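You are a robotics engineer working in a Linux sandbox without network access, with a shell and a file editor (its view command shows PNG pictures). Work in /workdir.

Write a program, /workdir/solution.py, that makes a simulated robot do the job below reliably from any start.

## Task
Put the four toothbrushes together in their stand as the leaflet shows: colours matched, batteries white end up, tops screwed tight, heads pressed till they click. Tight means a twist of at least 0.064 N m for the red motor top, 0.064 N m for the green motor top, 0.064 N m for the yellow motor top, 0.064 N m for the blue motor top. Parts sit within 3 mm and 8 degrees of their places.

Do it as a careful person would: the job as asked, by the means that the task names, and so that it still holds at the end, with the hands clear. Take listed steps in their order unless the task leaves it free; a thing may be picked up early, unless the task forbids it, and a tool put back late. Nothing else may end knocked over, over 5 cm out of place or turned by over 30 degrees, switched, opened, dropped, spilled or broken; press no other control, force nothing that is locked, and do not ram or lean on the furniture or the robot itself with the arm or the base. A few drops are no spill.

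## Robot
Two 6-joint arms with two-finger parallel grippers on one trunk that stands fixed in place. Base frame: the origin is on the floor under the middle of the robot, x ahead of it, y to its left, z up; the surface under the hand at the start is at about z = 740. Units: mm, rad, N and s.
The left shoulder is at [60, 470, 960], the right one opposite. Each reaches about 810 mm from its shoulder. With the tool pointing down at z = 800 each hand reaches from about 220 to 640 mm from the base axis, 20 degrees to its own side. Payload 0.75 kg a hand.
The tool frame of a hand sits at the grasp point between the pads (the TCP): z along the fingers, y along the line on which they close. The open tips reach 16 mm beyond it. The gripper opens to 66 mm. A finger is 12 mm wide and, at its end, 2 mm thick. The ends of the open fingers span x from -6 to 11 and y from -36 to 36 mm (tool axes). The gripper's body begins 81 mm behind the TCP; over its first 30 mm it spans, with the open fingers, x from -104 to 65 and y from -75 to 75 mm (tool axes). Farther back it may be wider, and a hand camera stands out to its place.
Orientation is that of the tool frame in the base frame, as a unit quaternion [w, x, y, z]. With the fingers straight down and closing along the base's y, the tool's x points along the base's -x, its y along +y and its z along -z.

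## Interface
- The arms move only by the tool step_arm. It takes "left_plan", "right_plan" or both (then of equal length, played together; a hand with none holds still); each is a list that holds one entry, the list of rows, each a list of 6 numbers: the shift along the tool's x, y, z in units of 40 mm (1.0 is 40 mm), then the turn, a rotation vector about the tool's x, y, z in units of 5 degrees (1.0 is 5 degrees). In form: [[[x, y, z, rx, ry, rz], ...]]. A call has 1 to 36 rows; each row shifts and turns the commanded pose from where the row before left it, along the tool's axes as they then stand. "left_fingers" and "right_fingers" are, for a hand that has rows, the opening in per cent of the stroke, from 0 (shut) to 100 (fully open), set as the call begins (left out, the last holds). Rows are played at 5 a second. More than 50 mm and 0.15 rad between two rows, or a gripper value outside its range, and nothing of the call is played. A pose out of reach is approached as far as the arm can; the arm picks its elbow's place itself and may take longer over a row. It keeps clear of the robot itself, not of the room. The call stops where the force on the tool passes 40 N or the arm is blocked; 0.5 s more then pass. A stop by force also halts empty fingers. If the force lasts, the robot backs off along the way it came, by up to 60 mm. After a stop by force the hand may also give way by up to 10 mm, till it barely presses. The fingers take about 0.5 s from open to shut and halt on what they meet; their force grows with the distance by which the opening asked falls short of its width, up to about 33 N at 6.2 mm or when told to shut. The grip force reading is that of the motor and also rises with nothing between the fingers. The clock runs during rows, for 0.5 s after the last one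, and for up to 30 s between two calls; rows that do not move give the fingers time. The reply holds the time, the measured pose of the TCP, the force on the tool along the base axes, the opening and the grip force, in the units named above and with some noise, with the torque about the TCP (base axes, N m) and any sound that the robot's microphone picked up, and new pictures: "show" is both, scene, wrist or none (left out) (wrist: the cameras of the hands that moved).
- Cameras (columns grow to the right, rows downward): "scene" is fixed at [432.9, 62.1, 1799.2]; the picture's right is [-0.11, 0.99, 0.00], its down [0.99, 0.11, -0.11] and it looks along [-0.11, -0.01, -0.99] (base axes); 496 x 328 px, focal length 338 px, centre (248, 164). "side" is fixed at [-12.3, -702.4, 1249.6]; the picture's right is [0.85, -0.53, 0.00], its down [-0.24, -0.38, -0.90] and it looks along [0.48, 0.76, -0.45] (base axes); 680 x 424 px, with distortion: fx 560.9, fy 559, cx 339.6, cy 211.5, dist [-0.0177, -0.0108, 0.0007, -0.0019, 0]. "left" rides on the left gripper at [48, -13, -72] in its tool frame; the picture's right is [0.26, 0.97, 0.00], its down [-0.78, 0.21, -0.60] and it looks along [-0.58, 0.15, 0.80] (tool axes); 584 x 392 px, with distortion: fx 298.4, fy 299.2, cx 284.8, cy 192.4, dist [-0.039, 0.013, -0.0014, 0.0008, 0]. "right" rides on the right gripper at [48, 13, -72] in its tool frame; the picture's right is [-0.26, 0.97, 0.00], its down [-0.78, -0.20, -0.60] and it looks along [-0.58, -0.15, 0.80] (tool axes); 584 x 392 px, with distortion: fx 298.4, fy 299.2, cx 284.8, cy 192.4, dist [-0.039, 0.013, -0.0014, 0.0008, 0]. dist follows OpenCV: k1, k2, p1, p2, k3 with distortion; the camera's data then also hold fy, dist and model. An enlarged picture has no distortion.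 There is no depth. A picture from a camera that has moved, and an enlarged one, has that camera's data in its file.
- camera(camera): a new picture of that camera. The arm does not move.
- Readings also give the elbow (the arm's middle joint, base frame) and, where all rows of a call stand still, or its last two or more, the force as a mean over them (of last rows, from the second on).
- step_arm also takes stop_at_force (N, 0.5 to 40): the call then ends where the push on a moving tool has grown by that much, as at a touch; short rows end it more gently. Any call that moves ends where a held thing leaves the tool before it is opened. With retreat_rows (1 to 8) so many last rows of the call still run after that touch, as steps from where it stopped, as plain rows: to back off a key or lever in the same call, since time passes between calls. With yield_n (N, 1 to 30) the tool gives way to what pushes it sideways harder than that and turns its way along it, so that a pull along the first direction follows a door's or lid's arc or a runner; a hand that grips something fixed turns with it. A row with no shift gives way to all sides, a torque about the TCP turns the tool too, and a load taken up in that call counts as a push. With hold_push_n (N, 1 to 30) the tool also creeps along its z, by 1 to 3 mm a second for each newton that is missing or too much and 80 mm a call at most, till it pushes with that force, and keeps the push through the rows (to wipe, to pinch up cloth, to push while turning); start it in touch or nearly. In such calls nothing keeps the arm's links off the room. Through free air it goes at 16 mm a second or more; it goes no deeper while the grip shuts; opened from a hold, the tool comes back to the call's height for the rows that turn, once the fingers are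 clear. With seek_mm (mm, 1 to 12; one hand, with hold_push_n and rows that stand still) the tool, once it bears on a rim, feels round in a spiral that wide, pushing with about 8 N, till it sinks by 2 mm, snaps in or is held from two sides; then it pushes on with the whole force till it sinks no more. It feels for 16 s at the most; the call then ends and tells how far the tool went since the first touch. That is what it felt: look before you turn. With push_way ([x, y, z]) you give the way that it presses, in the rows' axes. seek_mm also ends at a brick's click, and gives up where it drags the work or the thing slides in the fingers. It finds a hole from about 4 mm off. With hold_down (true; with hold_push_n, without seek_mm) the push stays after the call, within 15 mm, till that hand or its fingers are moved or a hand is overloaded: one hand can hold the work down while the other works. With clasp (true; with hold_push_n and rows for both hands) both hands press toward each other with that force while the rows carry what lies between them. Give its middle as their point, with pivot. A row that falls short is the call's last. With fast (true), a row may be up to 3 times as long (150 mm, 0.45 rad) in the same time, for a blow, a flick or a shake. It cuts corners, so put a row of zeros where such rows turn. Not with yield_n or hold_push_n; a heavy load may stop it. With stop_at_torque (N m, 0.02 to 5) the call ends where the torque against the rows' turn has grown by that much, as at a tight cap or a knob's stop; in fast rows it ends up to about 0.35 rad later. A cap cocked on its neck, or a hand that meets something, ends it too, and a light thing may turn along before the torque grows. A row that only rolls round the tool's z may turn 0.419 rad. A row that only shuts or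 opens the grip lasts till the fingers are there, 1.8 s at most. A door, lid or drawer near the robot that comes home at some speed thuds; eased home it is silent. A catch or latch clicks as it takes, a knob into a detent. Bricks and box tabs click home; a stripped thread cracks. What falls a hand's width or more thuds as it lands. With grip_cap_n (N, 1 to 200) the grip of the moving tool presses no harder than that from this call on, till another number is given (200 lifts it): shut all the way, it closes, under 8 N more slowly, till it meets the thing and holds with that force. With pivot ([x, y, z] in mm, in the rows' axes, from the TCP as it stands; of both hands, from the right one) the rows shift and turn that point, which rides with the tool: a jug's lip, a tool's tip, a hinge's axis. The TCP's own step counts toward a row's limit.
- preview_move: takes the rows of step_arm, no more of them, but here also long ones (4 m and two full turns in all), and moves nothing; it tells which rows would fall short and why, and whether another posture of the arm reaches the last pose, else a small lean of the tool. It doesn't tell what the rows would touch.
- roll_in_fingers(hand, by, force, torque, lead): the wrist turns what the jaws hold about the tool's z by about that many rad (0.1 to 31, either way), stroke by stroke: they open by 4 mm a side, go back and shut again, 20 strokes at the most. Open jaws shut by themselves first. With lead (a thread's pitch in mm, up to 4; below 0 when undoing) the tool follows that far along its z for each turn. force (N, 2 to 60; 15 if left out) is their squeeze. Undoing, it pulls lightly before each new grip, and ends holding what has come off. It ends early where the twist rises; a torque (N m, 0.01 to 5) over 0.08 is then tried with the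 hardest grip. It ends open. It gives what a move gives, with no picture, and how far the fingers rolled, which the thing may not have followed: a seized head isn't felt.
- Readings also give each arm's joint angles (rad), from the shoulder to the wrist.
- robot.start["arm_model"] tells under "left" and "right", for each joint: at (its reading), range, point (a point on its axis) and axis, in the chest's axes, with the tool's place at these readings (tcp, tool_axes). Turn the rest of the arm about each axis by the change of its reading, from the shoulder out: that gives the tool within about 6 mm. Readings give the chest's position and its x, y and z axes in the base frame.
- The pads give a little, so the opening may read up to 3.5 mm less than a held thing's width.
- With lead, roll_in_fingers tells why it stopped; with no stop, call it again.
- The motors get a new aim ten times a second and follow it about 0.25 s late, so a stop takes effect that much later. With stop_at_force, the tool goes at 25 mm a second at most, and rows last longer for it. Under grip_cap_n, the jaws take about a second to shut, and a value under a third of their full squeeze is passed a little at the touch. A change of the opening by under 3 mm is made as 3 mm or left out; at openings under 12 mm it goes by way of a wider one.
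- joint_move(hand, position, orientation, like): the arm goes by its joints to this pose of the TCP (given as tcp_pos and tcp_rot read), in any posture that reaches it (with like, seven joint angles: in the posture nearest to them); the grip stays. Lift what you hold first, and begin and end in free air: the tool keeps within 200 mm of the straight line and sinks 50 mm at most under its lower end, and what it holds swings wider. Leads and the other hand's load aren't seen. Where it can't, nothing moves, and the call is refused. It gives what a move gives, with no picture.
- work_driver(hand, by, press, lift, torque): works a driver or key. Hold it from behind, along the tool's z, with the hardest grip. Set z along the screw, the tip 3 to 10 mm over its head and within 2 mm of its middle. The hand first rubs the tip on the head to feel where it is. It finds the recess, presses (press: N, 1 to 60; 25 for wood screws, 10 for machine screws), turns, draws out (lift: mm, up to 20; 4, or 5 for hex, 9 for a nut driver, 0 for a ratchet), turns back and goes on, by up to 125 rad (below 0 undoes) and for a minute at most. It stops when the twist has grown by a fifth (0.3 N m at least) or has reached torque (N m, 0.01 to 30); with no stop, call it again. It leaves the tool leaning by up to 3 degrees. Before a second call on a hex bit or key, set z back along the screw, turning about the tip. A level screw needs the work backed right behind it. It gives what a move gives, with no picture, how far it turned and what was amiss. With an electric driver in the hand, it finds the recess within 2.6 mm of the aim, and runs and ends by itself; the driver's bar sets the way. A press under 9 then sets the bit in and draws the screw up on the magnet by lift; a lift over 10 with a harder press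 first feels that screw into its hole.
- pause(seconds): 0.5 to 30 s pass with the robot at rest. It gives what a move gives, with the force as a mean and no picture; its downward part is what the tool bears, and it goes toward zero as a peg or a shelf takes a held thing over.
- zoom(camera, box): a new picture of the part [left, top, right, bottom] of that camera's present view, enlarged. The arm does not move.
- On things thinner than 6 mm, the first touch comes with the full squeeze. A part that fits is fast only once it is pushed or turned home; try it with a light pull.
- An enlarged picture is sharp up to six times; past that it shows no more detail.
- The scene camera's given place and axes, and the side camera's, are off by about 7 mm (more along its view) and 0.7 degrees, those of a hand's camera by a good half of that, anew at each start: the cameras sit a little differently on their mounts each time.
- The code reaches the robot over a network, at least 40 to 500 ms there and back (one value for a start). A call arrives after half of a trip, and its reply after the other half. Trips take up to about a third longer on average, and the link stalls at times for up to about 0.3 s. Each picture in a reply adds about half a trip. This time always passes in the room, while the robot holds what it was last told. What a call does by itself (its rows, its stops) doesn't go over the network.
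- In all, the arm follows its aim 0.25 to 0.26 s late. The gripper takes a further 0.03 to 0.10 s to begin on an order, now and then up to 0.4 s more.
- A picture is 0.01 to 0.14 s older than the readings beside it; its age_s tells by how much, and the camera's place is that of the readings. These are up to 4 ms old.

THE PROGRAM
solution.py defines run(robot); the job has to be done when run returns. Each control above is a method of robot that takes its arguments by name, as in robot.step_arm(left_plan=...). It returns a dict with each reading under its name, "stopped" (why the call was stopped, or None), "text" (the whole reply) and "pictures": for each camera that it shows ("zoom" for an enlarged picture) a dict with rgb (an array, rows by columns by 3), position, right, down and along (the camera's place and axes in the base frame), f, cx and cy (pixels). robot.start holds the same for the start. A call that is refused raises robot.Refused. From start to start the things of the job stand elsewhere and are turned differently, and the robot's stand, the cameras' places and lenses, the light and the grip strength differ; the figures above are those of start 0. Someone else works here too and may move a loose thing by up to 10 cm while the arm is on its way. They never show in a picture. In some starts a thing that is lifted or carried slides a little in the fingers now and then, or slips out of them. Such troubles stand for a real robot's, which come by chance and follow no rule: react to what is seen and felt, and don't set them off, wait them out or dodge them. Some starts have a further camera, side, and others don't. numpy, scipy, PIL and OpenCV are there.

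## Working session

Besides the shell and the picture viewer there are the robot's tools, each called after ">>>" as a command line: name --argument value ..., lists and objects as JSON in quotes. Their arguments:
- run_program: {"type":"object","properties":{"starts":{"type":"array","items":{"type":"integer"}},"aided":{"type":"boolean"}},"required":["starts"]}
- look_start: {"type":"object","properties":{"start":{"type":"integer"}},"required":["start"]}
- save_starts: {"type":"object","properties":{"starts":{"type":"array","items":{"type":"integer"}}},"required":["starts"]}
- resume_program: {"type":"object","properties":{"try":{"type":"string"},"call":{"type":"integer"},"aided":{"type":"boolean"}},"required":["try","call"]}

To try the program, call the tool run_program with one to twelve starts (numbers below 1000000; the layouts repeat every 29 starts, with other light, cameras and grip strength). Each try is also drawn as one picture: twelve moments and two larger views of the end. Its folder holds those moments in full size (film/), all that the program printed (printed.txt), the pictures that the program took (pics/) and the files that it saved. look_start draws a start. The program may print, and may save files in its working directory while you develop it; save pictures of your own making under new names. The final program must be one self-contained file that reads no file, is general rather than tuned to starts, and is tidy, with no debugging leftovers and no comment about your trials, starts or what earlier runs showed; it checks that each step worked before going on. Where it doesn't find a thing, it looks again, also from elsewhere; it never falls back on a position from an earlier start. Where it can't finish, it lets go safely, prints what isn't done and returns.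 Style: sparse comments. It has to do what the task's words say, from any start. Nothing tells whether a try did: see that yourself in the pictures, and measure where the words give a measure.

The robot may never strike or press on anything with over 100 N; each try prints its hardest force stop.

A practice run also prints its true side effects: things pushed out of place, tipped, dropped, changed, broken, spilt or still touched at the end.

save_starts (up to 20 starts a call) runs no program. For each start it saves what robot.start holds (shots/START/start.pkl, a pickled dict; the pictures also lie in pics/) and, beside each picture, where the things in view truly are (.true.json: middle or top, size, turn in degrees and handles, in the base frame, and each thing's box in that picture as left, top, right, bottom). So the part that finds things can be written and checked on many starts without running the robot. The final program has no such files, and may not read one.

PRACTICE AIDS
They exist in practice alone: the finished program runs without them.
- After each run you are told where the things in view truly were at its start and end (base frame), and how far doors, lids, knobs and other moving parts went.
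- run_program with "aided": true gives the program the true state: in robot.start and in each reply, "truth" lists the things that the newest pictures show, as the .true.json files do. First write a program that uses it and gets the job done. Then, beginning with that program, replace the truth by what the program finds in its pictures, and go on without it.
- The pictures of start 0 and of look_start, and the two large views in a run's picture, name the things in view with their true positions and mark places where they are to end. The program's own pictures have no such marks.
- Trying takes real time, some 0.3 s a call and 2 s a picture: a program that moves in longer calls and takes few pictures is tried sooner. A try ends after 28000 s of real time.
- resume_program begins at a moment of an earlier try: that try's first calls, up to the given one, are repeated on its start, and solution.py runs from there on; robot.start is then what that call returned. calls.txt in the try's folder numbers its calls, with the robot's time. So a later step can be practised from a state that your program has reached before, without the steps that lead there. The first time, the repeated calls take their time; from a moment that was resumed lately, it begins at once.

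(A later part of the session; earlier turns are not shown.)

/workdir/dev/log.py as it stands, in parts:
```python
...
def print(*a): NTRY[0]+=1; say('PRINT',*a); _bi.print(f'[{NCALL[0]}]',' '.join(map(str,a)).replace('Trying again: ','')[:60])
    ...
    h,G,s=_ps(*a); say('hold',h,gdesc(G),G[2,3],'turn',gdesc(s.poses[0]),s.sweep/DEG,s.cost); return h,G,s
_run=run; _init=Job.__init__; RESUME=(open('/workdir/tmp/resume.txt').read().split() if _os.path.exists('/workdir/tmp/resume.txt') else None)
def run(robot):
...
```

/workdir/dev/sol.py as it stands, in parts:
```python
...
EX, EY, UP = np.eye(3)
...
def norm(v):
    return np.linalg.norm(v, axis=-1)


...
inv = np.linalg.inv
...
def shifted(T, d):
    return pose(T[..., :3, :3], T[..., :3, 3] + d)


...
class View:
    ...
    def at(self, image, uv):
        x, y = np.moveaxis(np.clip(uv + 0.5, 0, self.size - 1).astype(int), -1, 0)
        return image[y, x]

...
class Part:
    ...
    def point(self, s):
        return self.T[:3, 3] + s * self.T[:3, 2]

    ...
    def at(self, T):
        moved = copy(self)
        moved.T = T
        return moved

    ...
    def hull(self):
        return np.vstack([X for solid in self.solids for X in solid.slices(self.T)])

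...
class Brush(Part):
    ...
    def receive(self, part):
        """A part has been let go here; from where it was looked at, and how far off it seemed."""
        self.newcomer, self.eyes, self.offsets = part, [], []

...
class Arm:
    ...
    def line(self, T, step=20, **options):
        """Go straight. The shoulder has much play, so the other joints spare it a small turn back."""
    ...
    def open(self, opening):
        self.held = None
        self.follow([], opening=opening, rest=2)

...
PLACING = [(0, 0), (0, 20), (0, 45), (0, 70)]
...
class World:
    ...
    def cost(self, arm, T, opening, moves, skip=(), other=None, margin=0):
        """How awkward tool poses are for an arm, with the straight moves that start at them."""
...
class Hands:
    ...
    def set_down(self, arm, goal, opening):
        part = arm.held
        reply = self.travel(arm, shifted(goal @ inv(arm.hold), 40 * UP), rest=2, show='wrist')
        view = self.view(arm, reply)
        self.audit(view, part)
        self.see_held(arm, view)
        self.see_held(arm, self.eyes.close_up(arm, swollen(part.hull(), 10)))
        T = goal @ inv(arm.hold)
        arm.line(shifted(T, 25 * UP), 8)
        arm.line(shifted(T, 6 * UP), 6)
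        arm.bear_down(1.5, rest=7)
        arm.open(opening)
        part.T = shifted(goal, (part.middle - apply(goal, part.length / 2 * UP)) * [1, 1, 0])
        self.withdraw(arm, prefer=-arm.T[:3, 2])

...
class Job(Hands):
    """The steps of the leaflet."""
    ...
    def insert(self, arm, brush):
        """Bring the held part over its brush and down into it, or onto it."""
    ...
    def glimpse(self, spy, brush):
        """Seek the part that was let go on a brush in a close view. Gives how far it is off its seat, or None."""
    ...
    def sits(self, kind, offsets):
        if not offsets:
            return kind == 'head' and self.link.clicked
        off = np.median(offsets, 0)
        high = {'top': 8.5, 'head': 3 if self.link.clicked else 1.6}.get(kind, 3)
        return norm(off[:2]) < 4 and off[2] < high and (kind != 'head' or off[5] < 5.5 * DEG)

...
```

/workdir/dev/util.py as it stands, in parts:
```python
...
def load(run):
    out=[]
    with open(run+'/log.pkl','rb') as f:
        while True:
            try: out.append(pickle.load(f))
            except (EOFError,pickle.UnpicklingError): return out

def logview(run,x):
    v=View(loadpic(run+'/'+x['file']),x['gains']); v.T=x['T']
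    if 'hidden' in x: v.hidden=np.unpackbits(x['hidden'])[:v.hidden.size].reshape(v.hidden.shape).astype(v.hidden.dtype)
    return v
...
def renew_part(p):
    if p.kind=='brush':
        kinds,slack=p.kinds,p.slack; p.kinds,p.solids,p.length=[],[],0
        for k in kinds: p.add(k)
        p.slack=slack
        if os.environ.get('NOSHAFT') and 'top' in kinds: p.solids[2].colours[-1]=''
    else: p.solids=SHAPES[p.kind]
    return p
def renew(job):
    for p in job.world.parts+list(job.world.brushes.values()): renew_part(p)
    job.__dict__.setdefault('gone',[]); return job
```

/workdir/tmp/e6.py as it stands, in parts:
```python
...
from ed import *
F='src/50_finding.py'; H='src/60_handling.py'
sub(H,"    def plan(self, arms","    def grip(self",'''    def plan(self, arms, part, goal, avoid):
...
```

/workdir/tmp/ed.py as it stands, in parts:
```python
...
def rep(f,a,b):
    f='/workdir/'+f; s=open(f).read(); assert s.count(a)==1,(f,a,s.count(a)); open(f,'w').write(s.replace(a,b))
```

```bash
cd /workdir && export OMP_NUM_THREADS=1 OPENBLAS_NUM_THREADS=1; python3 - <<'E'
import sys; sys.path.insert(0,'/workdir/tmp')
from ed import *
rep('src/60_handling.py','''        T = goal @ inv(arm.hold)
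        arm.line(shifted(T, 25 * UP), 8)
''','''        T = goal @ inv(arm.hold)
        if self.world.cost(arm, shifted(T, 3 * UP), opening, PLACING[:1], [part]) == np.inf:
            T = shifted(arm.T, (part.at(goal).hull()[:, 2].min() - part.hull()[:, 2].min()) * UP)
        arm.line(shifted(T, 25 * UP), 8)
''')
E
python3 build.py log.py; python3 dev/names.py dev/sol.py | tail -3; cat > tmp/smoke.py <<'E'
import sys; sys.path.insert(0,'/workdir/dev')
from util import *
class FakeEyes:
    def close_up(s,arm,X): return s.v
for S,ns in((128,(654,552)),(131,None),(130,None)):
    run=f'/workdir/runs/035_start{S}'; L=load(run); X=[x for x in L if x['kind']=='fit' and x['tag']=='inspect']
    X=[x for x in X if x['n'] in ns] if ns else (X[-1:] if S==131 else X[::4])
    for x in X:
        s=max(n for n in (int(f.split('_')[-1][:-4]) for f in glob.glob(run+'/state_*.pkl')) if n<x['n'])
        job=Job.__new__(Job); job.__dict__.update(pickle.load(open(f'{run}/state_{s}.pkl','rb'))); renew(job)
        p=renew_part(x['parts'][0]); b=job.world.brushes[x['parts'][1].colour] if len(x['parts'])>1 else min(job.world.brushes.values(),key=lambda b:norm(b.foot-p.point(0)))
        job.eyes=FakeEyes(); job.eyes.v=logview(run,x); b.receive(p); arm=job.arms[0]; arm.refresh=lambda:None
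        off=job.glimpse(arm,b); print(S,x['n'],p,off,off is not None and job.sits(p.kind,[off]))
E
python3 tmp/smoke.py
```

```text
unused globals ['angle']
unknown attrs ['BACK', 'CELL', 'CORNER', 'HALF', 'HIGH', 'Refused', 'SIZE', '_replace', 'arm', 'final', 'give', 'goal', 'poses', 'start', 'sweep']
long lines 7 lines 2321
128 552 red top [0.35 0.71 7.14 0.02 0.   0.07] True
128 654 green top [6.07 0.38 5.71 0.06 0.09 0.35] False
131 244 battery [0.43 0.06 3.37 0.01 0.   0.1 ] False
130 66 blue handle [1.51 0.12 0.07 0.   0.   0.19] True
130 157 battery [0.12 0.08 0.79 0.   0.   0.01] True
130 260 blue top [1.25 0.61 5.44 0.01 0.   0.05] True
130 621 blue ring [0.49 0.01 0.28 0.01 0.   0.06] True
130 718 head [0.04 0.17 0.27 0.   0.   0.04] True
```

>>> run_program --starts '[140,141,142,143,144,145,146,147,148,149,150,151]' --aided false

```text
start 140: the program ran to its end; ended at 2705 s after 1070 calls; force stops 0; side effects: none; picture: runs/038_start140/film.png
truly, at the start (base frame, mm): red brush handle middle [505.0, 243.0, 790.0], turned -90.0 degrees; purple battery middle [358.0, -111.0, 775.0], turned 28.0 degrees; red name ring middle [470.0, 318.0, 754.0], turned -102.0 degrees; green brush handle middle [610.0, 263.0, 780.0], turned 121.0 degrees; purple battery middle [389.0, 303.0, 775.0], turned -108.0 degrees; green name ring middle [436.0, 322.0, 754.0], turned 13.0 degrees; yellow brush handle middle [560.0, -261.0, 790.0], turned -83.0 degrees; purple battery middle [358.0, 61.0, 775.0], turned 9.0 degrees; yellow name ring middle [361.0, -297.0, 754.0], turned 9.0 degrees; blue brush handle middle [505.0, -287.0, 790.0], turned -90.0 degrees; purple battery middle [457.0, -297.0, 775.0], turned -105.0 degrees;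 blue name ring middle [377.0, -191.0, 754.0], turned 90.0 degrees; red motor top middle [608.0, 359.0, 753.0], turned 68.0 degrees; white brush head middle [563.0, 183.0, 784.0], turned -90.0 degrees; green motor top middle [520.0, 298.0, 763.0], turned 129.0 degrees; white brush head middle [563.0, 243.0, 784.0], turned -90.0 degrees
truly, at the end (base frame, mm): red brush handle middle [485.0, 103.0, 798.0], turned 113.0 degrees; purple battery middle [484.0, -21.0, 821.0], turned -146.0 degrees; red name ring middle [485.0, 103.0, 889.0], turned 93.0 degrees; green brush handle middle [485.0, 40.0, 798.0], turned -53.0 degrees; purple battery middle [484.0, 103.0, 821.0], turned -132.0 degrees; green name ring middle [485.0, 40.0, 889.0], turned 118.0 degrees; yellow brush handle middle [484.0, -21.0, 798.0], turned 172.0 degrees; purple battery middle [485.0, 40.0, 821.0], turned 2.0 degrees; yellow name ring middle [484.0, -20.0, 889.0], turned 170.0 degrees; blue brush handle middle [485.0, -83.0, 798.0], turned 151.0 degrees; purple battery middle [486.0, -83.0, 821.0], turned -72.0 degrees; blue name ring middle [486.0, -83.0, 889.0], turned -38.0 degrees; red motor top middle [485.0, 103.0, 868.0], turned -133.0 degrees; white brush head middle [483.0, 40.0, 927.0], turned -93.0 degrees; green motor top middle [485.0, 40.0, 868.0], turned 98.0 degrees; white brush head middle [483.0, 103.0, 928.0], turned -90.0 degrees
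[331] stopped in row 4 (left hand): the held thing left the tool; 
[541] the green top does not go in.
[1068] All four toothbrushes are put together.

start 141: the simulator could not run this start; take another

start 142: the program ran to its end; ended at 1386 s after 465 calls; force stops 0; side effects: none; picture: runs/038_start142/film.png
truly, at the start (base frame, mm): red brush handle middle [543.0, 323.0, 790.0], turned -1.0 degrees; purple battery middle [372.0, -112.0, 775.0], turned 150.0 degrees; red name ring middle [388.0, 161.0, 754.0], turned -41.0 degrees; green brush handle middle [509.0, 228.0, 790.0], turned -10.0 degrees; purple battery middle [461.0, 326.0, 775.0], turned -45.0 degrees; green name ring middle [418.0, 199.0, 754.0], turned -33.0 degrees; yellow brush handle middle [505.0, -227.0, 790.0], turned -90.0 degrees; purple battery middle [360.0, -159.0, 775.0], turned 169.0 degrees; yellow name ring middle [359.0, -284.0, 754.0], turned -87.0 degrees; blue brush handle middle [541.0, -295.0, 790.0], turned 92.0 degrees; purple battery middle [327.0, -89.0, 747.0], turned -88.0 degrees; blue name ring middle [369.0, 45.0, 754.0], turned -179.0 degrees; red motor top middle [645.0, 319.0, 753.0], turned 44.0 degrees; white brush head middle [563.0, 183.0, 784.0], turned -90.0 degrees; green motor top middle [505.0, 183.0, 790.0], turned -90.0 degrees; white brush head middle [563.0, 243.0, 784.0], turned -90.0 degrees
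truly, at the end (base frame, mm): red brush handle middle [484.0, 102.0, 798.0], turned -77.0 degrees; purple battery middle [483.0, -24.0, 821.0], turned -103.0 degrees; red name ring middle [388.0, 161.0, 754.0], turned -41.0 degrees; green brush handle middle [483.0, 40.0, 798.0], turned -20.0 degrees; purple battery middle [484.0, 102.0, 821.0], turned 163.0 degrees; green name ring middle [418.0, 199.0, 754.0], turned -33.0 degrees; yellow brush handle middle [483.0, -23.0, 798.0], turned -97.0 degrees; purple battery middle [486.0, -81.0, 822.0], turned 93.0 degrees; yellow name ring middle [359.0, -284.0, 754.0], turned -87.0 degrees; blue brush handle middle [485.0, -83.0, 799.0], turned 103.0 degrees; purple battery middle [482.0, 40.0, 821.0], turned 164.0 degrees; blue name ring middle [369.0, 45.0, 754.0], turned -179.0 degrees; red motor top middle [645.0, 319.0, 753.0], turned 44.0 degrees; white brush head middle [564.0, 183.0, 784.0], turned -90.0 degrees; green motor top middle [505.0, 183.0, 790.0], turned -90.0 degrees; white brush head middle [563.0, 243.0, 784.0], turned -90.0 degrees
[120] the green handle is not in its place.
[293] the blue top is not in its place.
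[327] the blue top is not where it was.
[361] the blue top is not where it was.
[395] the blue top is not where it was.
[429] the blue top is not where it was.
[464] Giving up: the blue top is not where it was.
[464] Stopped: a step failed every time.
[464] Not done on the blue brush: top, ring, head.
[464] Not done on the yellow brush: top, ring, head.
[464] Not done on the green brush: top, ring, head.
[464] Not done on the red brush: top, ring, head.

start 143: the program ran to its end; ended at 2040 s after 826 calls; force stops 0; side effects: none; picture: runs/038_start143/film.png
truly, at the start (base frame, mm): red brush handle middle [472.0, 296.0, 790.0], turned 109.0 degrees; purple battery middle [349.0, 107.0, 775.0], turned 148.0 degrees; red name ring middle [356.0, 389.0, 749.0], turned -94.0 degrees; green brush handle middle [585.0, 320.0, 780.0], turned 92.0 degrees; purple battery middle [394.0, 335.0, 775.0], turned 107.0 degrees; green name ring middle [308.0, 378.0, 754.0], turned 151.0 degrees; yellow brush handle middle [455.0, -177.0, 790.0], turned -90.0 degrees; purple battery middle [363.0, -216.0, 775.0], turned -133.0 degrees; yellow name ring middle [329.0, -229.0, 754.0], turned -98.0 degrees; blue brush handle middle [461.0, -258.0, 790.0], turned 108.0 degrees; purple battery middle [324.0, -111.0, 775.0], turned -117.0 degrees; blue name ring middle [375.0, -261.0, 754.0], turned 58.0 degrees; red motor top middle [601.0, 384.0, 753.0], turned 123.0 degrees; white brush head middle [513.0, 233.0, 784.0], turned -90.0 degrees; green motor top middle [465.0, 248.0, 763.0], turned 123.0 degrees; white brush head middle [513.0, 293.0, 784.0], turned -90.0 degrees
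truly, at the end (base frame, mm): red brush handle middle [436.0, 152.0, 798.0], turned -42.0 degrees; purple battery middle [434.0, 89.0, 821.0], turned -19.0 degrees; red name ring middle [436.0, 151.0, 889.0], turned 145.0 degrees; green brush handle middle [435.0, 90.0, 798.0], turned -110.0 degrees; purple battery middle [436.0, 151.0, 821.0], turned -20.0 degrees; green name ring middle [434.0, 89.0, 889.0], turned -77.0 degrees; yellow brush handle middle [436.0, 29.0, 798.0], turned -59.0 degrees; purple battery middle [435.0, -33.0, 821.0], turned -20.0 degrees; yellow name ring middle [436.0, 29.0, 889.0], turned 48.0 degrees; blue brush handle middle [435.0, -34.0, 798.0], turned 115.0 degrees; purple battery middle [436.0, 29.0, 821.0], turned 17.0 degrees; blue name ring middle [436.0, -34.0, 889.0], turned -61.0 degrees; red motor top middle [436.0, 152.0, 868.0], turned -44.0 degrees; white brush head middle [433.0, 90.0, 927.0], turned -90.0 degrees; green motor top middle [435.0, 90.0, 868.0], turned 84.0 degrees; white brush head middle [434.0, 152.0, 927.0], turned -89.0 degrees
[745] the head is not in its place.
[824] All four toothbrushes are put together.

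start 144: the simulator could not run this start; take another

start 145: the program ran to its end; ended at 443 s after 155 calls; force stops 0; side effects: tb handle yellow is still touched; picture: runs/038_start145/film.png
truly, at the start (base frame, mm): red brush handle middle [608.0, 299.0, 780.0], turned 82.0 degrees; purple battery middle [399.0, 305.0, 775.0], turned 27.0 degrees; red name ring middle [344.0, 148.0, 754.0], turned -23.0 degrees; green brush handle middle [510.0, 325.0, 790.0], turned -52.0 degrees; purple battery middle [350.0, 21.0, 775.0], turned 140.0 degrees; green name ring middle [347.0, 319.0, 754.0], turned 96.0 degrees; yellow brush handle middle [451.0, -252.0, 790.0], turned 2.0 degrees; purple battery middle [407.0, -212.0, 775.0], turned 81.0 degrees; yellow name ring middle [308.0, -177.0, 754.0], turned 86.0 degrees; blue brush handle middle [589.0, -293.0, 780.0], turned -51.0 degrees; purple battery middle [315.0, 66.0, 775.0], turned -60.0 degrees; blue name ring middle [345.0, -204.0, 754.0], turned 136.0 degrees; red motor top middle [540.0, 276.0, 763.0], turned -84.0 degrees; white brush head middle [513.0, 183.0, 784.0], turned -90.0 degrees; green motor top middle [624.0, 259.0, 753.0], turned 42.0 degrees; white brush head middle [513.0, 243.0, 784.0], turned -90.0 degrees
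truly, at the end (base frame, mm): red brush handle middle [433.0, 101.0, 798.0], turned 65.0 degrees; purple battery middle [399.0, 305.0, 775.0], turned 27.0 degrees; red name ring middle [344.0, 148.0, 754.0], turned -23.0 degrees; green brush handle middle [434.0, 38.0, 798.0], turned 176.0 degrees; purple battery middle [350.0, 21.0, 775.0], turned 140.0 degrees; green name ring middle [347.0, 319.0, 754.0], turned 96.0 degrees; yellow brush handle middle [257.0, -474.0, 1122.0], turned 78.0 degrees; purple battery middle [407.0, -212.0, 775.0], turned 81.0 degrees; yellow name ring middle [308.0, -177.0, 754.0], turned 86.0 degrees; blue brush handle middle [434.0, -86.0, 798.0], turned -22.0 degrees; purple battery middle [315.0, 66.0, 775.0], turned -60.0 degrees; blue name ring middle [345.0, -204.0, 754.0], turned 136.0 degrees; red motor top middle [538.0, 276.0, 763.0], turned -171.0 degrees; white brush head middle [514.0, 183.0, 784.0], turned -90.0 degrees; green motor top middle [624.0, 259.0, 753.0], turned 42.0 degrees; white brush head middle [514.0, 243.0, 784.0], turned -90.0 degrees
[152] the straight way is out of reach.
[153] a hand is not free.
[153] a hand is not free.
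[153] a hand is not free.
[153] a hand is not free.
[153] Giving up: a hand is not free.
[153] Stopped: a step failed every time.
[153] Not done on the blue brush: battery, top, ring, head.
[153] Not done on the yellow brush: handle, battery, top, ring, he
[153] Not done on the green brush: battery, top, ring, head.
[153] Not done on the red brush: battery, top, ring, head.

start 146: the program ran to its end; ended at 2248 s after 918 calls; force stops 0; side effects: none; picture: runs/038_start146/film.png
truly, at the start (base frame, mm): red brush handle middle [498.0, 380.0, 753.0], turned 4.0 degrees; purple battery middle [324.0, 37.0, 747.0], turned 89.0 degrees; red name ring middle [492.0, 204.0, 754.0], turned 158.0 degrees; green brush handle middle [576.0, 293.0, 790.0], turned -52.0 degrees; purple battery middle [346.0, 168.0, 765.0], turned 32.0 degrees; green name ring middle [462.0, 297.0, 754.0], turned 63.0 degrees; yellow brush handle middle [632.0, -300.0, 780.0], turned -44.0 degrees; purple battery middle [389.0, -25.0, 775.0], turned -143.0 degrees; yellow name ring middle [346.0, -60.0, 744.0], turned -91.0 degrees; blue brush handle middle [526.0, -302.0, 790.0], turned 180.0 degrees; purple battery middle [326.0, -202.0, 747.0], turned 92.0 degrees; blue name ring middle [466.0, -201.0, 754.0], turned -90.0 degrees; red motor top middle [635.0, 315.0, 753.0], turned 135.0 degrees; white brush head middle [563.0, 183.0, 784.0], turned -90.0 degrees; green motor top middle [639.0, 258.0, 753.0], turned -59.0 degrees; white brush head middle [563.0, 243.0, 784.0], turned -90.0 degrees
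truly, at the end (base frame, mm): red brush handle middle [487.0, 103.0, 798.0], turned -112.0 degrees; purple battery middle [487.0, 39.0, 821.0], turned 95.0 degrees; red name ring middle [488.0, 102.0, 889.0], turned -176.0 degrees; green brush handle middle [487.0, 40.0, 798.0], turned 154.0 degrees; purple battery middle [487.0, 103.0, 821.0], turned 53.0 degrees; green name ring middle [488.0, 40.0, 889.0], turned -78.0 degrees; yellow brush handle middle [486.0, -21.0, 798.0], turned 99.0 degrees; purple battery middle [486.0, -21.0, 821.0], turned -83.0 degrees; yellow name ring middle [486.0, -22.0, 889.0], turned -41.0 degrees; blue brush handle middle [487.0, -84.0, 798.0], turned 65.0 degrees; purple battery middle [487.0, -84.0, 821.0], turned -149.0 degrees; blue name ring middle [487.0, -83.0, 889.0], turned 24.0 degrees; red motor top middle [487.0, 103.0, 868.0], turned 113.0 degrees; white brush head middle [486.0, 40.0, 927.0], turned -89.0 degrees; green motor top middle [487.0, 40.0, 868.0], turned 21.0 degrees; white brush head middle [486.0, 103.0, 928.0], turned -89.0 degrees
[91] the red handle is not in its place.
[916] All four toothbrushes are put together.

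start 147: the program ran to its end; ended at 1995 s after 823 calls; force stops 0; side effects: none; picture: runs/038_start147/film.png
truly, at the start (base frame, mm): red brush handle middle [521.0, 360.0, 790.0], turned 94.0 degrees; purple battery middle [388.0, 392.0, 765.0], turned 10.0 degrees; red name ring middle [316.0, 172.0, 754.0], turned 32.0 degrees; green brush handle middle [476.0, 307.0, 790.0], turned -101.0 degrees; purple battery middle [349.0, 279.0, 775.0], turned 162.0 degrees; green name ring middle [430.0, 392.0, 744.0], turned -71.0 degrees; yellow brush handle middle [476.0, -116.0, 790.0], turned -81.0 degrees; purple battery middle [327.0, 21.0, 775.0], turned -50.0 degrees; blue brush handle middle [455.0, -237.0, 790.0], turned -90.0 degrees; purple battery middle [360.0, -228.0, 775.0], turned -136.0 degrees; blue name ring middle [357.0, -184.0, 754.0], turned 80.0 degrees; red motor top middle [577.0, 341.0, 753.0], turned -63.0 degrees; white brush head middle [513.0, 233.0, 784.0], turned -90.0 degrees; green motor top middle [455.0, 233.0, 790.0], turned -90.0 degrees; white brush head middle [513.0, 293.0, 784.0], turned -90.0 degrees; yellow motor top middle [505.0, -261.0, 763.0], turned -174.0 degrees
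truly, at the end (base frame, mm): red brush handle middle [435.0, 153.0, 798.0], turned -75.0 degrees; purple battery middle [436.0, 152.0, 821.0], turned -136.0 degrees; red name ring middle [436.0, 153.0, 889.0], turned 36.0 degrees; green brush handle middle [435.0, 90.0, 798.0], turned 86.0 degrees; purple battery middle [435.0, 90.0, 821.0], turned 11.0 degrees; green name ring middle [435.0, 90.0, 889.0], turned -29.0 degrees; yellow brush handle middle [435.0, 29.0, 798.0], turned -122.0 degrees; yellow name ring middle [435.0, 29.0, 889.0], turned -36.0 degrees; blue brush handle middle [435.0, -33.0, 798.0], turned -87.0 degrees; purple battery middle [435.0, -33.0, 821.0], turned -42.0 degrees; blue name ring middle [435.0, -33.0, 889.0], turned -58.0 degrees; red motor top middle [435.0, 153.0, 868.0], turned 65.0 degrees; white brush head middle [434.0, 90.0, 927.0], turned -90.0 degrees; green motor top middle [435.0, 90.0, 868.0], turned 123.0 degrees; white brush head middle [434.0, 153.0, 927.0], turned -88.0 degrees; yellow motor top middle [435.0, 29.0, 868.0], turned 56.0 degrees
[112] the green handle is not in its place.
[821] All four toothbrushes are put together.

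start 148: the simulator could not run this start; take another

start 149: the program ran to its end; ended at 2882 s after 981 calls; force stops 0; side effects: none; picture: runs/038_start149/film.png
truly, at the start (base frame, mm): red brush handle middle [517.0, 376.0, 790.0], turned -95.0 degrees; purple battery middle [421.0, 340.0, 775.0], turned 165.0 degrees; red name ring middle [352.0, 398.0, 744.0], turned -148.0 degrees; green brush handle middle [455.0, 353.0, 790.0], turned -90.0 degrees; purple battery middle [293.0, -37.0, 765.0], turned -101.0 degrees; green name ring middle [409.0, 391.0, 749.0], turned 118.0 degrees; yellow brush handle middle [455.0, -132.0, 790.0], turned 0.0 degrees; purple battery middle [370.0, -279.0, 765.0], turned 122.0 degrees; yellow name ring middle [387.0, -206.0, 754.0], turned 79.0 degrees; blue brush handle middle [608.0, -185.0, 780.0], turned 78.0 degrees; purple battery middle [350.0, -103.0, 775.0], turned -55.0 degrees; blue name ring middle [294.0, 14.0, 744.0], turned 106.0 degrees; red motor top middle [585.0, 338.0, 753.0], turned 66.0 degrees; white brush head middle [513.0, 233.0, 784.0], turned -90.0 degrees; green motor top middle [512.0, 334.0, 763.0], turned 127.0 degrees; white brush head middle [513.0, 293.0, 784.0], turned -90.0 degrees
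truly, at the end (base frame, mm): red brush handle middle [439.0, 154.0, 798.0], turned 55.0 degrees; red name ring middle [439.0, 154.0, 889.0], turned -87.0 degrees; green brush handle middle [439.0, 92.0, 798.0], turned 68.0 degrees; green name ring middle [440.0, 92.0, 889.0], turned -74.0 degrees; yellow brush handle middle [439.0, 30.0, 798.0], turned -48.0 degrees; yellow name ring middle [438.0, 31.0, 889.0], turned 0.0 degrees; blue brush handle middle [439.0, -32.0, 798.0], turned -65.0 degrees; blue name ring middle [439.0, -31.0, 889.0], turned 162.0 degrees; red motor top middle [439.0, 154.0, 868.0], turned -50.0 degrees; white brush head middle [437.0, 92.0, 927.0], turned -88.0 degrees; green motor top middle [439.0, 92.0, 868.0], turned 69.0 degrees; white brush head middle [438.0, 154.0, 927.0], turned -91.0 degrees; yellow motor top middle [439.0, 30.0, 868.0], turned -169.0 degrees; white brush head middle [437.0, 30.0, 927.0], turned -91.0 degrees; blue motor top middle [439.0, -32.0, 868.0], turned 81.0 degrees; white brush head middle [437.0, -32.0, 927.0], turned -89.0 degrees
[704] the green ring has been moved.
[979] All four toothbrushes are put together.

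start 150: the program ran to its end; ended at 2139 s after 838 calls; force stops 0; side effects: none; picture: runs/038_start150/film.png
truly, at the start (base frame, mm): red brush handle middle [455.0, 293.0, 790.0], turned -90.0 degrees; purple battery middle [390.0, 351.0, 775.0], turned 71.0 degrees; red name ring middle [329.0, 187.0, 754.0], turned 79.0 degrees; green brush handle middle [584.0, 336.0, 780.0], turned 56.0 degrees; purple battery middle [355.0, 275.0, 775.0], turned -173.0 degrees; green name ring middle [290.0, 342.0, 744.0], turned 89.0 degrees; yellow brush handle middle [568.0, -181.0, 780.0], turned -109.0 degrees; purple battery middle [338.0, -2.0, 775.0], turned -130.0 degrees; yellow name ring middle [413.0, -185.0, 754.0], turned -3.0 degrees; blue brush handle middle [594.0, -229.0, 780.0], turned 161.0 degrees; purple battery middle [421.0, -230.0, 775.0], turned 78.0 degrees; blue name ring middle [398.0, -278.0, 744.0], turned -32.0 degrees; red motor top middle [486.0, 422.0, 753.0], turned 89.0 degrees; white brush head middle [513.0, 233.0, 784.0], turned -90.0 degrees; green motor top middle [455.0, 233.0, 790.0], turned -90.0 degrees; white brush head middle [513.0, 293.0, 784.0], turned -90.0 degrees
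truly, at the end (base frame, mm): red brush handle middle [435.0, 153.0, 798.0], turned 139.0 degrees; purple battery middle [435.0, 154.0, 821.0], turned -47.0 degrees; red name ring middle [436.0, 153.0, 889.0], turned 103.0 degrees; green brush handle middle [435.0, 91.0, 798.0], turned -143.0 degrees; purple battery middle [436.0, 90.0, 821.0], turned 11.0 degrees; green name ring middle [435.0, 91.0, 889.0], turned -155.0 degrees; yellow brush handle middle [435.0, 30.0, 798.0], turned -145.0 degrees; purple battery middle [435.0, 30.0, 821.0], turned 113.0 degrees; yellow name ring middle [435.0, 30.0, 889.0], turned -115.0 degrees; blue brush handle middle [435.0, -32.0, 798.0], turned 12.0 degrees; purple battery middle [435.0, -32.0, 821.0], turned -174.0 degrees; blue name ring middle [435.0, -32.0, 889.0], turned -75.0 degrees; red motor top middle [435.0, 153.0, 868.0], turned 128.0 degrees; white brush head middle [434.0, 91.0, 927.0], turned -90.0 degrees; green motor top middle [435.0, 91.0, 868.0], turned -153.0 degrees; white brush head middle [434.0, 153.0, 927.0], turned -85.0 degrees
[836] All four toothbrushes are put together.

start 151: the program did not end by itself; ended at 146 s after 44 calls; force stops 0; side effects: none; picture: runs/038_start151/film.png
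truly, at the start (base frame, mm): red brush handle middle [613.0, 262.0, 780.0], turned 166.0 degrees; purple battery middle [362.0, -53.0, 775.0], turned -99.0 degrees; red name ring middle [439.0, 298.0, 754.0], turned -101.0 degrees; green brush handle middle [526.0, 297.0, 790.0], turned -123.0 degrees; purple battery middle [387.0, 176.0, 775.0], turned 63.0 degrees; green name ring middle [439.0, 340.0, 749.0], turned 25.0 degrees; yellow brush handle middle [637.0, -286.0, 780.0], turned -45.0 degrees; purple battery middle [363.0, -11.0, 775.0], turned -97.0 degrees; yellow name ring middle [360.0, -225.0, 754.0], turned -55.0 degrees; blue brush handle middle [505.0, -287.0, 790.0], turned -90.0 degrees; purple battery middle [321.0, 17.0, 747.0], turned 93.0 degrees; blue name ring middle [488.0, -241.0, 754.0], turned -140.0 degrees; red motor top middle [613.0, 314.0, 753.0], turned -87.0 degrees; white brush head middle [563.0, 183.0, 784.0], turned -90.0 degrees; green motor top middle [504.0, 194.0, 763.0], turned 93.0 degrees; white brush head middle [563.0, 243.0, 784.0], turned -90.0 degrees
truly, at the end (base frame, mm): red brush handle middle [613.0, 262.0, 780.0], turned 166.0 degrees; purple battery middle [362.0, -53.0, 775.0], turned -99.0 degrees; red name ring middle [439.0, 298.0, 754.0], turned -101.0 degrees; green brush handle middle [526.0, 297.0, 790.0], turned -123.0 degrees; purple battery middle [387.0, 176.0, 775.0], turned 63.0 degrees; green name ring middle [439.0, 340.0, 749.0], turned 25.0 degrees; yellow brush handle middle [637.0, -286.0, 780.0], turned -45.0 degrees; purple battery middle [363.0, -11.0, 775.0], turned -97.0 degrees; yellow name ring middle [360.0, -225.0, 754.0], turned -55.0 degrees; blue brush handle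 middle [505.0, -287.0, 790.0], turned -90.0 degrees; purple battery middle [321.0, 17.0, 747.0], turned 93.0 degrees; blue name ring middle [488.0, -241.0, 754.0], turned -140.0 degrees; red motor top middle [613.0, 314.0, 753.0], turned -87.0 degrees; white brush head middle [563.0, 183.0, 784.0], turned -90.0 degrees; green motor top middle [504.0, 194.0, 763.0], turned 93.0 degrees; white brush head middle [563.0, 243.0, 784.0], turned -90.0 degrees
```

```bash
cd /workdir; ls -d runs/038_*; for s in 141 144 148 151; do echo "== $s"; ls runs/038_start$s 2>/dev/null | head -12 | tr '\n' ' '; tail -3 runs/038_start$s/log.txt 2>/dev/null | cut -c1-200; tail -3 runs/038_start$s/printed.txt 2>/dev/null| cut -c1-300; tail -2 runs/038_start$s/calls.txt 2>/dev/null | cut -c1-200; done; grep -h "END wall" runs/038_*/log.txt; free -m; df -h /workdir | tail -1; cat /sys/fs/cgroup/memory.events /sys/fs/cgroup/memory.max /sys/fs/cgroup/memory.peak 2>/dev/null
```

```text
runs/038_start140
runs/038_start141
runs/038_start142
runs/038_start143
runs/038_start144
runs/038_start145
runs/038_start146
runs/038_start147
runs/038_start148
runs/038_start149
runs/038_start150
runs/038_start151
== 141
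log.pkl log.txt pics printed.txt solution.py [33 116s]  view 048_left innov [-0.  -1.2 -1. ] nudge [-0.2 -0.9 -0.8]
[34 120s]  view 049_left innov [-0.  -0.5  0.7] nudge [-0.1 -0.2  0.6]
[35 124s]  view 051_left unlocated
== 144
log.pkl log.txt pics printed.txt solution.py [34 109s]  view 049_left innov [-0.2 -0.3 -0.3] nudge [-0.1 -0.1 -0.2]
[35 112s]  view 051_left unlocated
[43 116s] found 20 of 20 blue top[ 486 -182  790]t0 yellow top[ 484 -293  763]t90 green top[489 168 790]t0 red top[516 306 763]t89 blue handle[ 594 -309  780]t0 yellow handle[ 487 -242  790]t0 green h
== 148
log.pkl log.txt pics printed.txt solution.py [36 114s]  view 051_left innov [ 0.3 -1.8 -1.7] nudge [ 0.2 -1.2 -1.5]
[37 116s]  view 052_left innov [-0.5 -0.1  0.1] nudge [-0.4  0.   0.1]
[38 120s]  view 054_left unlocated
== 151
calls.txt film film.png log.pkl log.txt pics printed.txt solution.py state_43.pkl [43 117s] plan blue handle right cost 2.66 take 10 give 10 open 35.80 tip s 48.15 
[43 117s] === MOUNT handle blue brush
[43 117s]  plan blue handle right cost 2.66 take 10 give 10 open 35.80 tip s 48.15 
43 119.2 s zoom
44 146.1 s step_arm
[1070 2705s] END wall 6383.46 cpu 206.22
[465 1386s] END wall 2346.94 cpu 198.26
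[826 2040s] END wall 4856.95 cpu 193.65
[155 443s] END wall 1421.04 cpu 78.18
[918 2248s] END wall 5241.44 cpu 182.72
[823 1994s] END wall 4539.89 cpu 198.04
[981 2882s] END wall 6583.79 cpu 222.31
[838 2138s] END wall 5025.91 cpu 190.12
               total        used        free      shared  buff/cache   available
Mem:            3984         372        2916          13         940        3612
Swap:              0           0           0
/dev/vda        252G   18G   64G  22% /
```

```bash
cd /workdir && export OMP_NUM_THREADS=1 OPENBLAS_NUM_THREADS=1; grep -n "\.maps\|\.map(" src/* | cut -c1-170
```

```text
src/20_vision.py:52:        self.maps, self.slip, self.share = {}, np.zeros(3), 0
src/20_vision.py:60:        self.rgb, self.maps = self.rgb * np.float32(grey.mean() / grey), {}
src/20_vision.py:63:        if name not in self.maps:
src/20_vision.py:72:            self.maps[name] = m.astype(np.float32)
src/20_vision.py:73:        return self.maps[name]
src/35_stand.py:57:        body, white, value = np.zeros_like(view.hidden), view.map('white'), view.rgb.max(-1)
src/35_stand.py:60:        view.maps['bright'] = np.float32(white * np.where(body, ramp(value / level, 1.1, 1.25), 1))
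src/35_stand.py:101:    maps['light'] = view.map('light')
src/50_finding.py:30:                self.layers[k, name] = cv2.merge([self.free[k] * view.map(name), self.free[k]])
src/50_finding.py:74:        mask = np.uint8(cv2.blur(view.map(name), (7, 7)) > 0.4) & (view.hidden == 0)
src/50_finding.py:97:            tint = cv2.blur(view.map('towel') + view.map('shirt'), (9, 9)) > 0.2
src/50_finding.py:100:            towel += visible * view.at(view.map('towel') - view.map('shirt'), uv)
```

```bash
cd /workdir && ./lv 038_start145 128 156 "view\|settle" | cut -c1-190; for s in 142 146 147; do grep -B7 -m1 "handle is not in its place" runs/038_start$s/log.txt | cut -c1-170; done
```

```text
[129 362s]  measure yellow handle True moved [0.9 1.2 0.1] tilt 1 nudge [0.  0.  0.5] [0.8, 0.7, 0.3, 0.34, 0.67, 0.49, 0.58, 0.68] 
[129 362s]  plan yellow handle right cost 2.49 take 10 give 10 open 35.80 tip s 48.15 
[132 370s]  closed 24.30 31.30
[133 372s]  insert
[134 378s]   offer
[134 378s]    draw way [ 0.7 -0.7  0. ] lean 7.00
[135 386s]    watch left from [-111.  230.   58.]
[136 386s]    held True foot [ 1.  -0.9  0.7] turn [-1.1 -0.8  0. ] [0.86, 0.7, 0.64] [0.65, 0.57] 
[136 386s]    draw way [ 0.7 -0.7  0. ] lean 7.00
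[140 390s]    held True foot [ 0.3 -1.5 -0.8] turn [-0.4  0.2  0. ] [0.86, 0.66, 0.59] [0.53, 0.62] 
[146 404s]    bear 2.50  moved [-2.6  3.8 -1.6] foot [ 2.7  0.9 26.6] F [-1.3, -1.8, 3.4] Tq [0.29, -0.17, -0.05]
[147 421s]     > ['the right tool went since the first touch: [0.1, -4.7, -4.6]']
[147 421s]    bear 4 3 moved [-0.1 -4.7 -4.8] foot [ 0.7 -4.8 21.8] F [-7.4, -8.5, 9.0] Tq [-0.05, 0.04, 0.01]
[152 426s]    held True foot [  6.2 -12.1  72.4] turn [  4.1 175.3  37.8] [0.4, 0.67, 0.69] [0.7, 0.67] 
[152 426s]    !! offer the straight way is out of reach
[152 426s]   !! insert the straight way is out of reach
[152 426s]  !! mount the straight way is out of reach
[152 426s] PRINT Trying again: the straight way is out of reach.
[152 426s] let_go
[153 429s]  put_away
[153 429s]   !! put_away there is no place for the yellow handle
[153 429s]  put_away
[153 429s]   !! put_away there is no place for the yellow handle
[153 429s]  put_away
[153 429s]   !! put_away there is no place for the yellow handle
[153 429s] === MOUNT handle yellow brush
[153 429s]  !! mount a hand is not free
[153 429s] PRINT Trying again: a hand is not free.
[153 429s] let_go
[153 429s]  put_away
[153 429s]   !! put_away there is no place for the yellow handle
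[153 429s]  put_away
[153 429s]   !! put_away there is no place for the yellow handle
[153 429s]  put_away
[153 429s]   !! put_away there is no place for the yellow handle
[153 429s] === MOUNT handle yellow brush
[153 429s]  !! mount a hand is not free
[153 429s] PRINT Trying again: a hand is not free.
[153 429s] let_go
[153 429s]  put_away
[153 429s]   !! put_away there is no place for the yellow handle
[153 429s]  put_away
[153 429s]   !! put_away there is no place for the yellow handle
[153 429s]  put_away
[153 429s]   !! put_away there is no place for the yellow handle
[153 429s] === MOUNT handle yellow brush
[153 429s]  !! mount a hand is not free
[153 429s] PRINT Trying again: a hand is not free.
[153 429s] let_go
[153 429s]  put_away
[153 429s]   !! put_away there is no place for the yellow handle
[153 429s]  put_away
[153 429s]   !! put_away there is no place for the yellow handle
[153 429s]  put_away
[153 429s]   !! put_away there is no place for the yellow handle
[153 429s] === MOUNT handle yellow brush
[153 429s]  !! mount a hand is not free
[153 429s] PRINT Trying again: a hand is not free.
[153 429s] let_go
[153 429s]  put_away
[153 429s]   !! put_away there is no place for the yellow handle
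[153 429s]  put_away
[153 429s]   !! put_away there is no place for the yellow handle
[153 429s]  put_away
[153 429s]   !! put_away there is no place for the yellow handle
[153 429s] === MOUNT handle yellow brush
[153 429s]  !! mount a hand is not free
[153 429s] PRINT Giving up: a hand is not free.
[153 429s] let_go
[153 429s]  put_away
[153 429s]   !! put_away there is no place for the yellow handle
[153 429s]  put_away
[153 429s]   !! put_away there is no place for the yellow handle
[153 429s]  put_away
[153 429s]   !! put_away there is no place for the yellow handle
[153 429s] PRINT Stopped: a step failed every time.
[153 429s] PRINT Not done on the blue brush: battery, top, ring, head.
[153 429s] PRINT Not done on the yellow brush: handle, battery, top, ring, head.
[153 429s] PRINT Not done on the green brush: battery, top, ring, head.
[153 429s] PRINT Not done on the red brush: battery, top, ring, head.
[155 443s] END wall 1421.04 cpu 78.18
[111 296s]    settle [ 0.6 -0.8  1.5] n 1 bend 0.89
[114 304s]    bear 2.50  moved [  3.9   4.4 -26.6] foot [ 0.3 -1.2  0.1] F [-5.3, 3.1, 4.9] Tq [0.13, 0.14, 0.0]
[117 307s]   glimpse green handle True [ 1.6 -0.3 70.1] [ 52.8 171.9  -0.2] [0.42, 0.12, 0.07, 0.0, 0.73, 0.79] 
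[119 316s]    view 151_left innov [0.3 0.3 0.2] nudge [0.2 0.3 0.1]
[119 316s]   watch left from [-87. 170. 123.]
[120 316s]   glimpse green handle True [0.4 0.3 0.4] [ 0.4 -0.3  0.3] [0.86, 0.89, 0.5, 0.57, 0.77, 0.73] 
[120 316s]  inspect green brush False
[120 316s]  !! mount the green handle is not in its place
[83 233s]    settle [-0.4  0.3 -0.5] n 2 bend 1.35
[85 240s]    bear 2.50  moved [ -5.3  -2.4 -25. ] foot [ 1.4 -0.2  2.7] F [-1.3, -0.9, 5.1] Tq [-0.1, 0.1, -0.09]
[88 244s]   glimpse red handle True [-1.2  0.1 73.8] [-35.3 176.1   0.4] [0.45, 0.7, 0.42, 0.35, 0.76, 0.82] 
[90 257s]    view 118_left innov [ 0.5 -0.2  1. ] nudge [ 0.4 -0.   0.6]
[90 257s]   watch left from [ 14. 174.  76.]
[91 257s]   glimpse red handle True [ 1.7 -0.1 -0.7] [ -0.1  -0.3 -12.2] [0.92, 0.74, 0.56, 0.59, 0.76, 0.83] 
[91 257s]  inspect red brush False
[91 257s]  !! mount the red handle is not in its place
[104 304s]    settle [-0.9 -0.4  0.2] n 4 bend 0.97
[106 312s]    bear 2.50  moved [ -4.1  -4.9 -24.1] foot [-0.3  0.9  1. ] F [1.4, -2.5, 5.4] Tq [-0.05, 0.03, 0.02]
[109 315s]   glimpse green handle True [-0.8  0.2 80.7] [-11.6 179.5   0.2] [0.71, 0.68, 0.43, 0.44, 0.78, 0.74] 
[111 326s]    view 141_left innov [ 0.8  2.3 -1. ] nudge [ 0.6  1.5 -0.7]
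[111 326s]   watch left from [-155.  -76.   75.]
[112 326s]   glimpse green handle True [ 0.2 -0.2 -0.2] [-0.3 -0.2 -0.5] [0.93, 0.94, 0.57, 0.59, 0.75, 0.79] 
[112 326s]  inspect green brush False
[112 326s]  !! mount the green handle is not in its place
```

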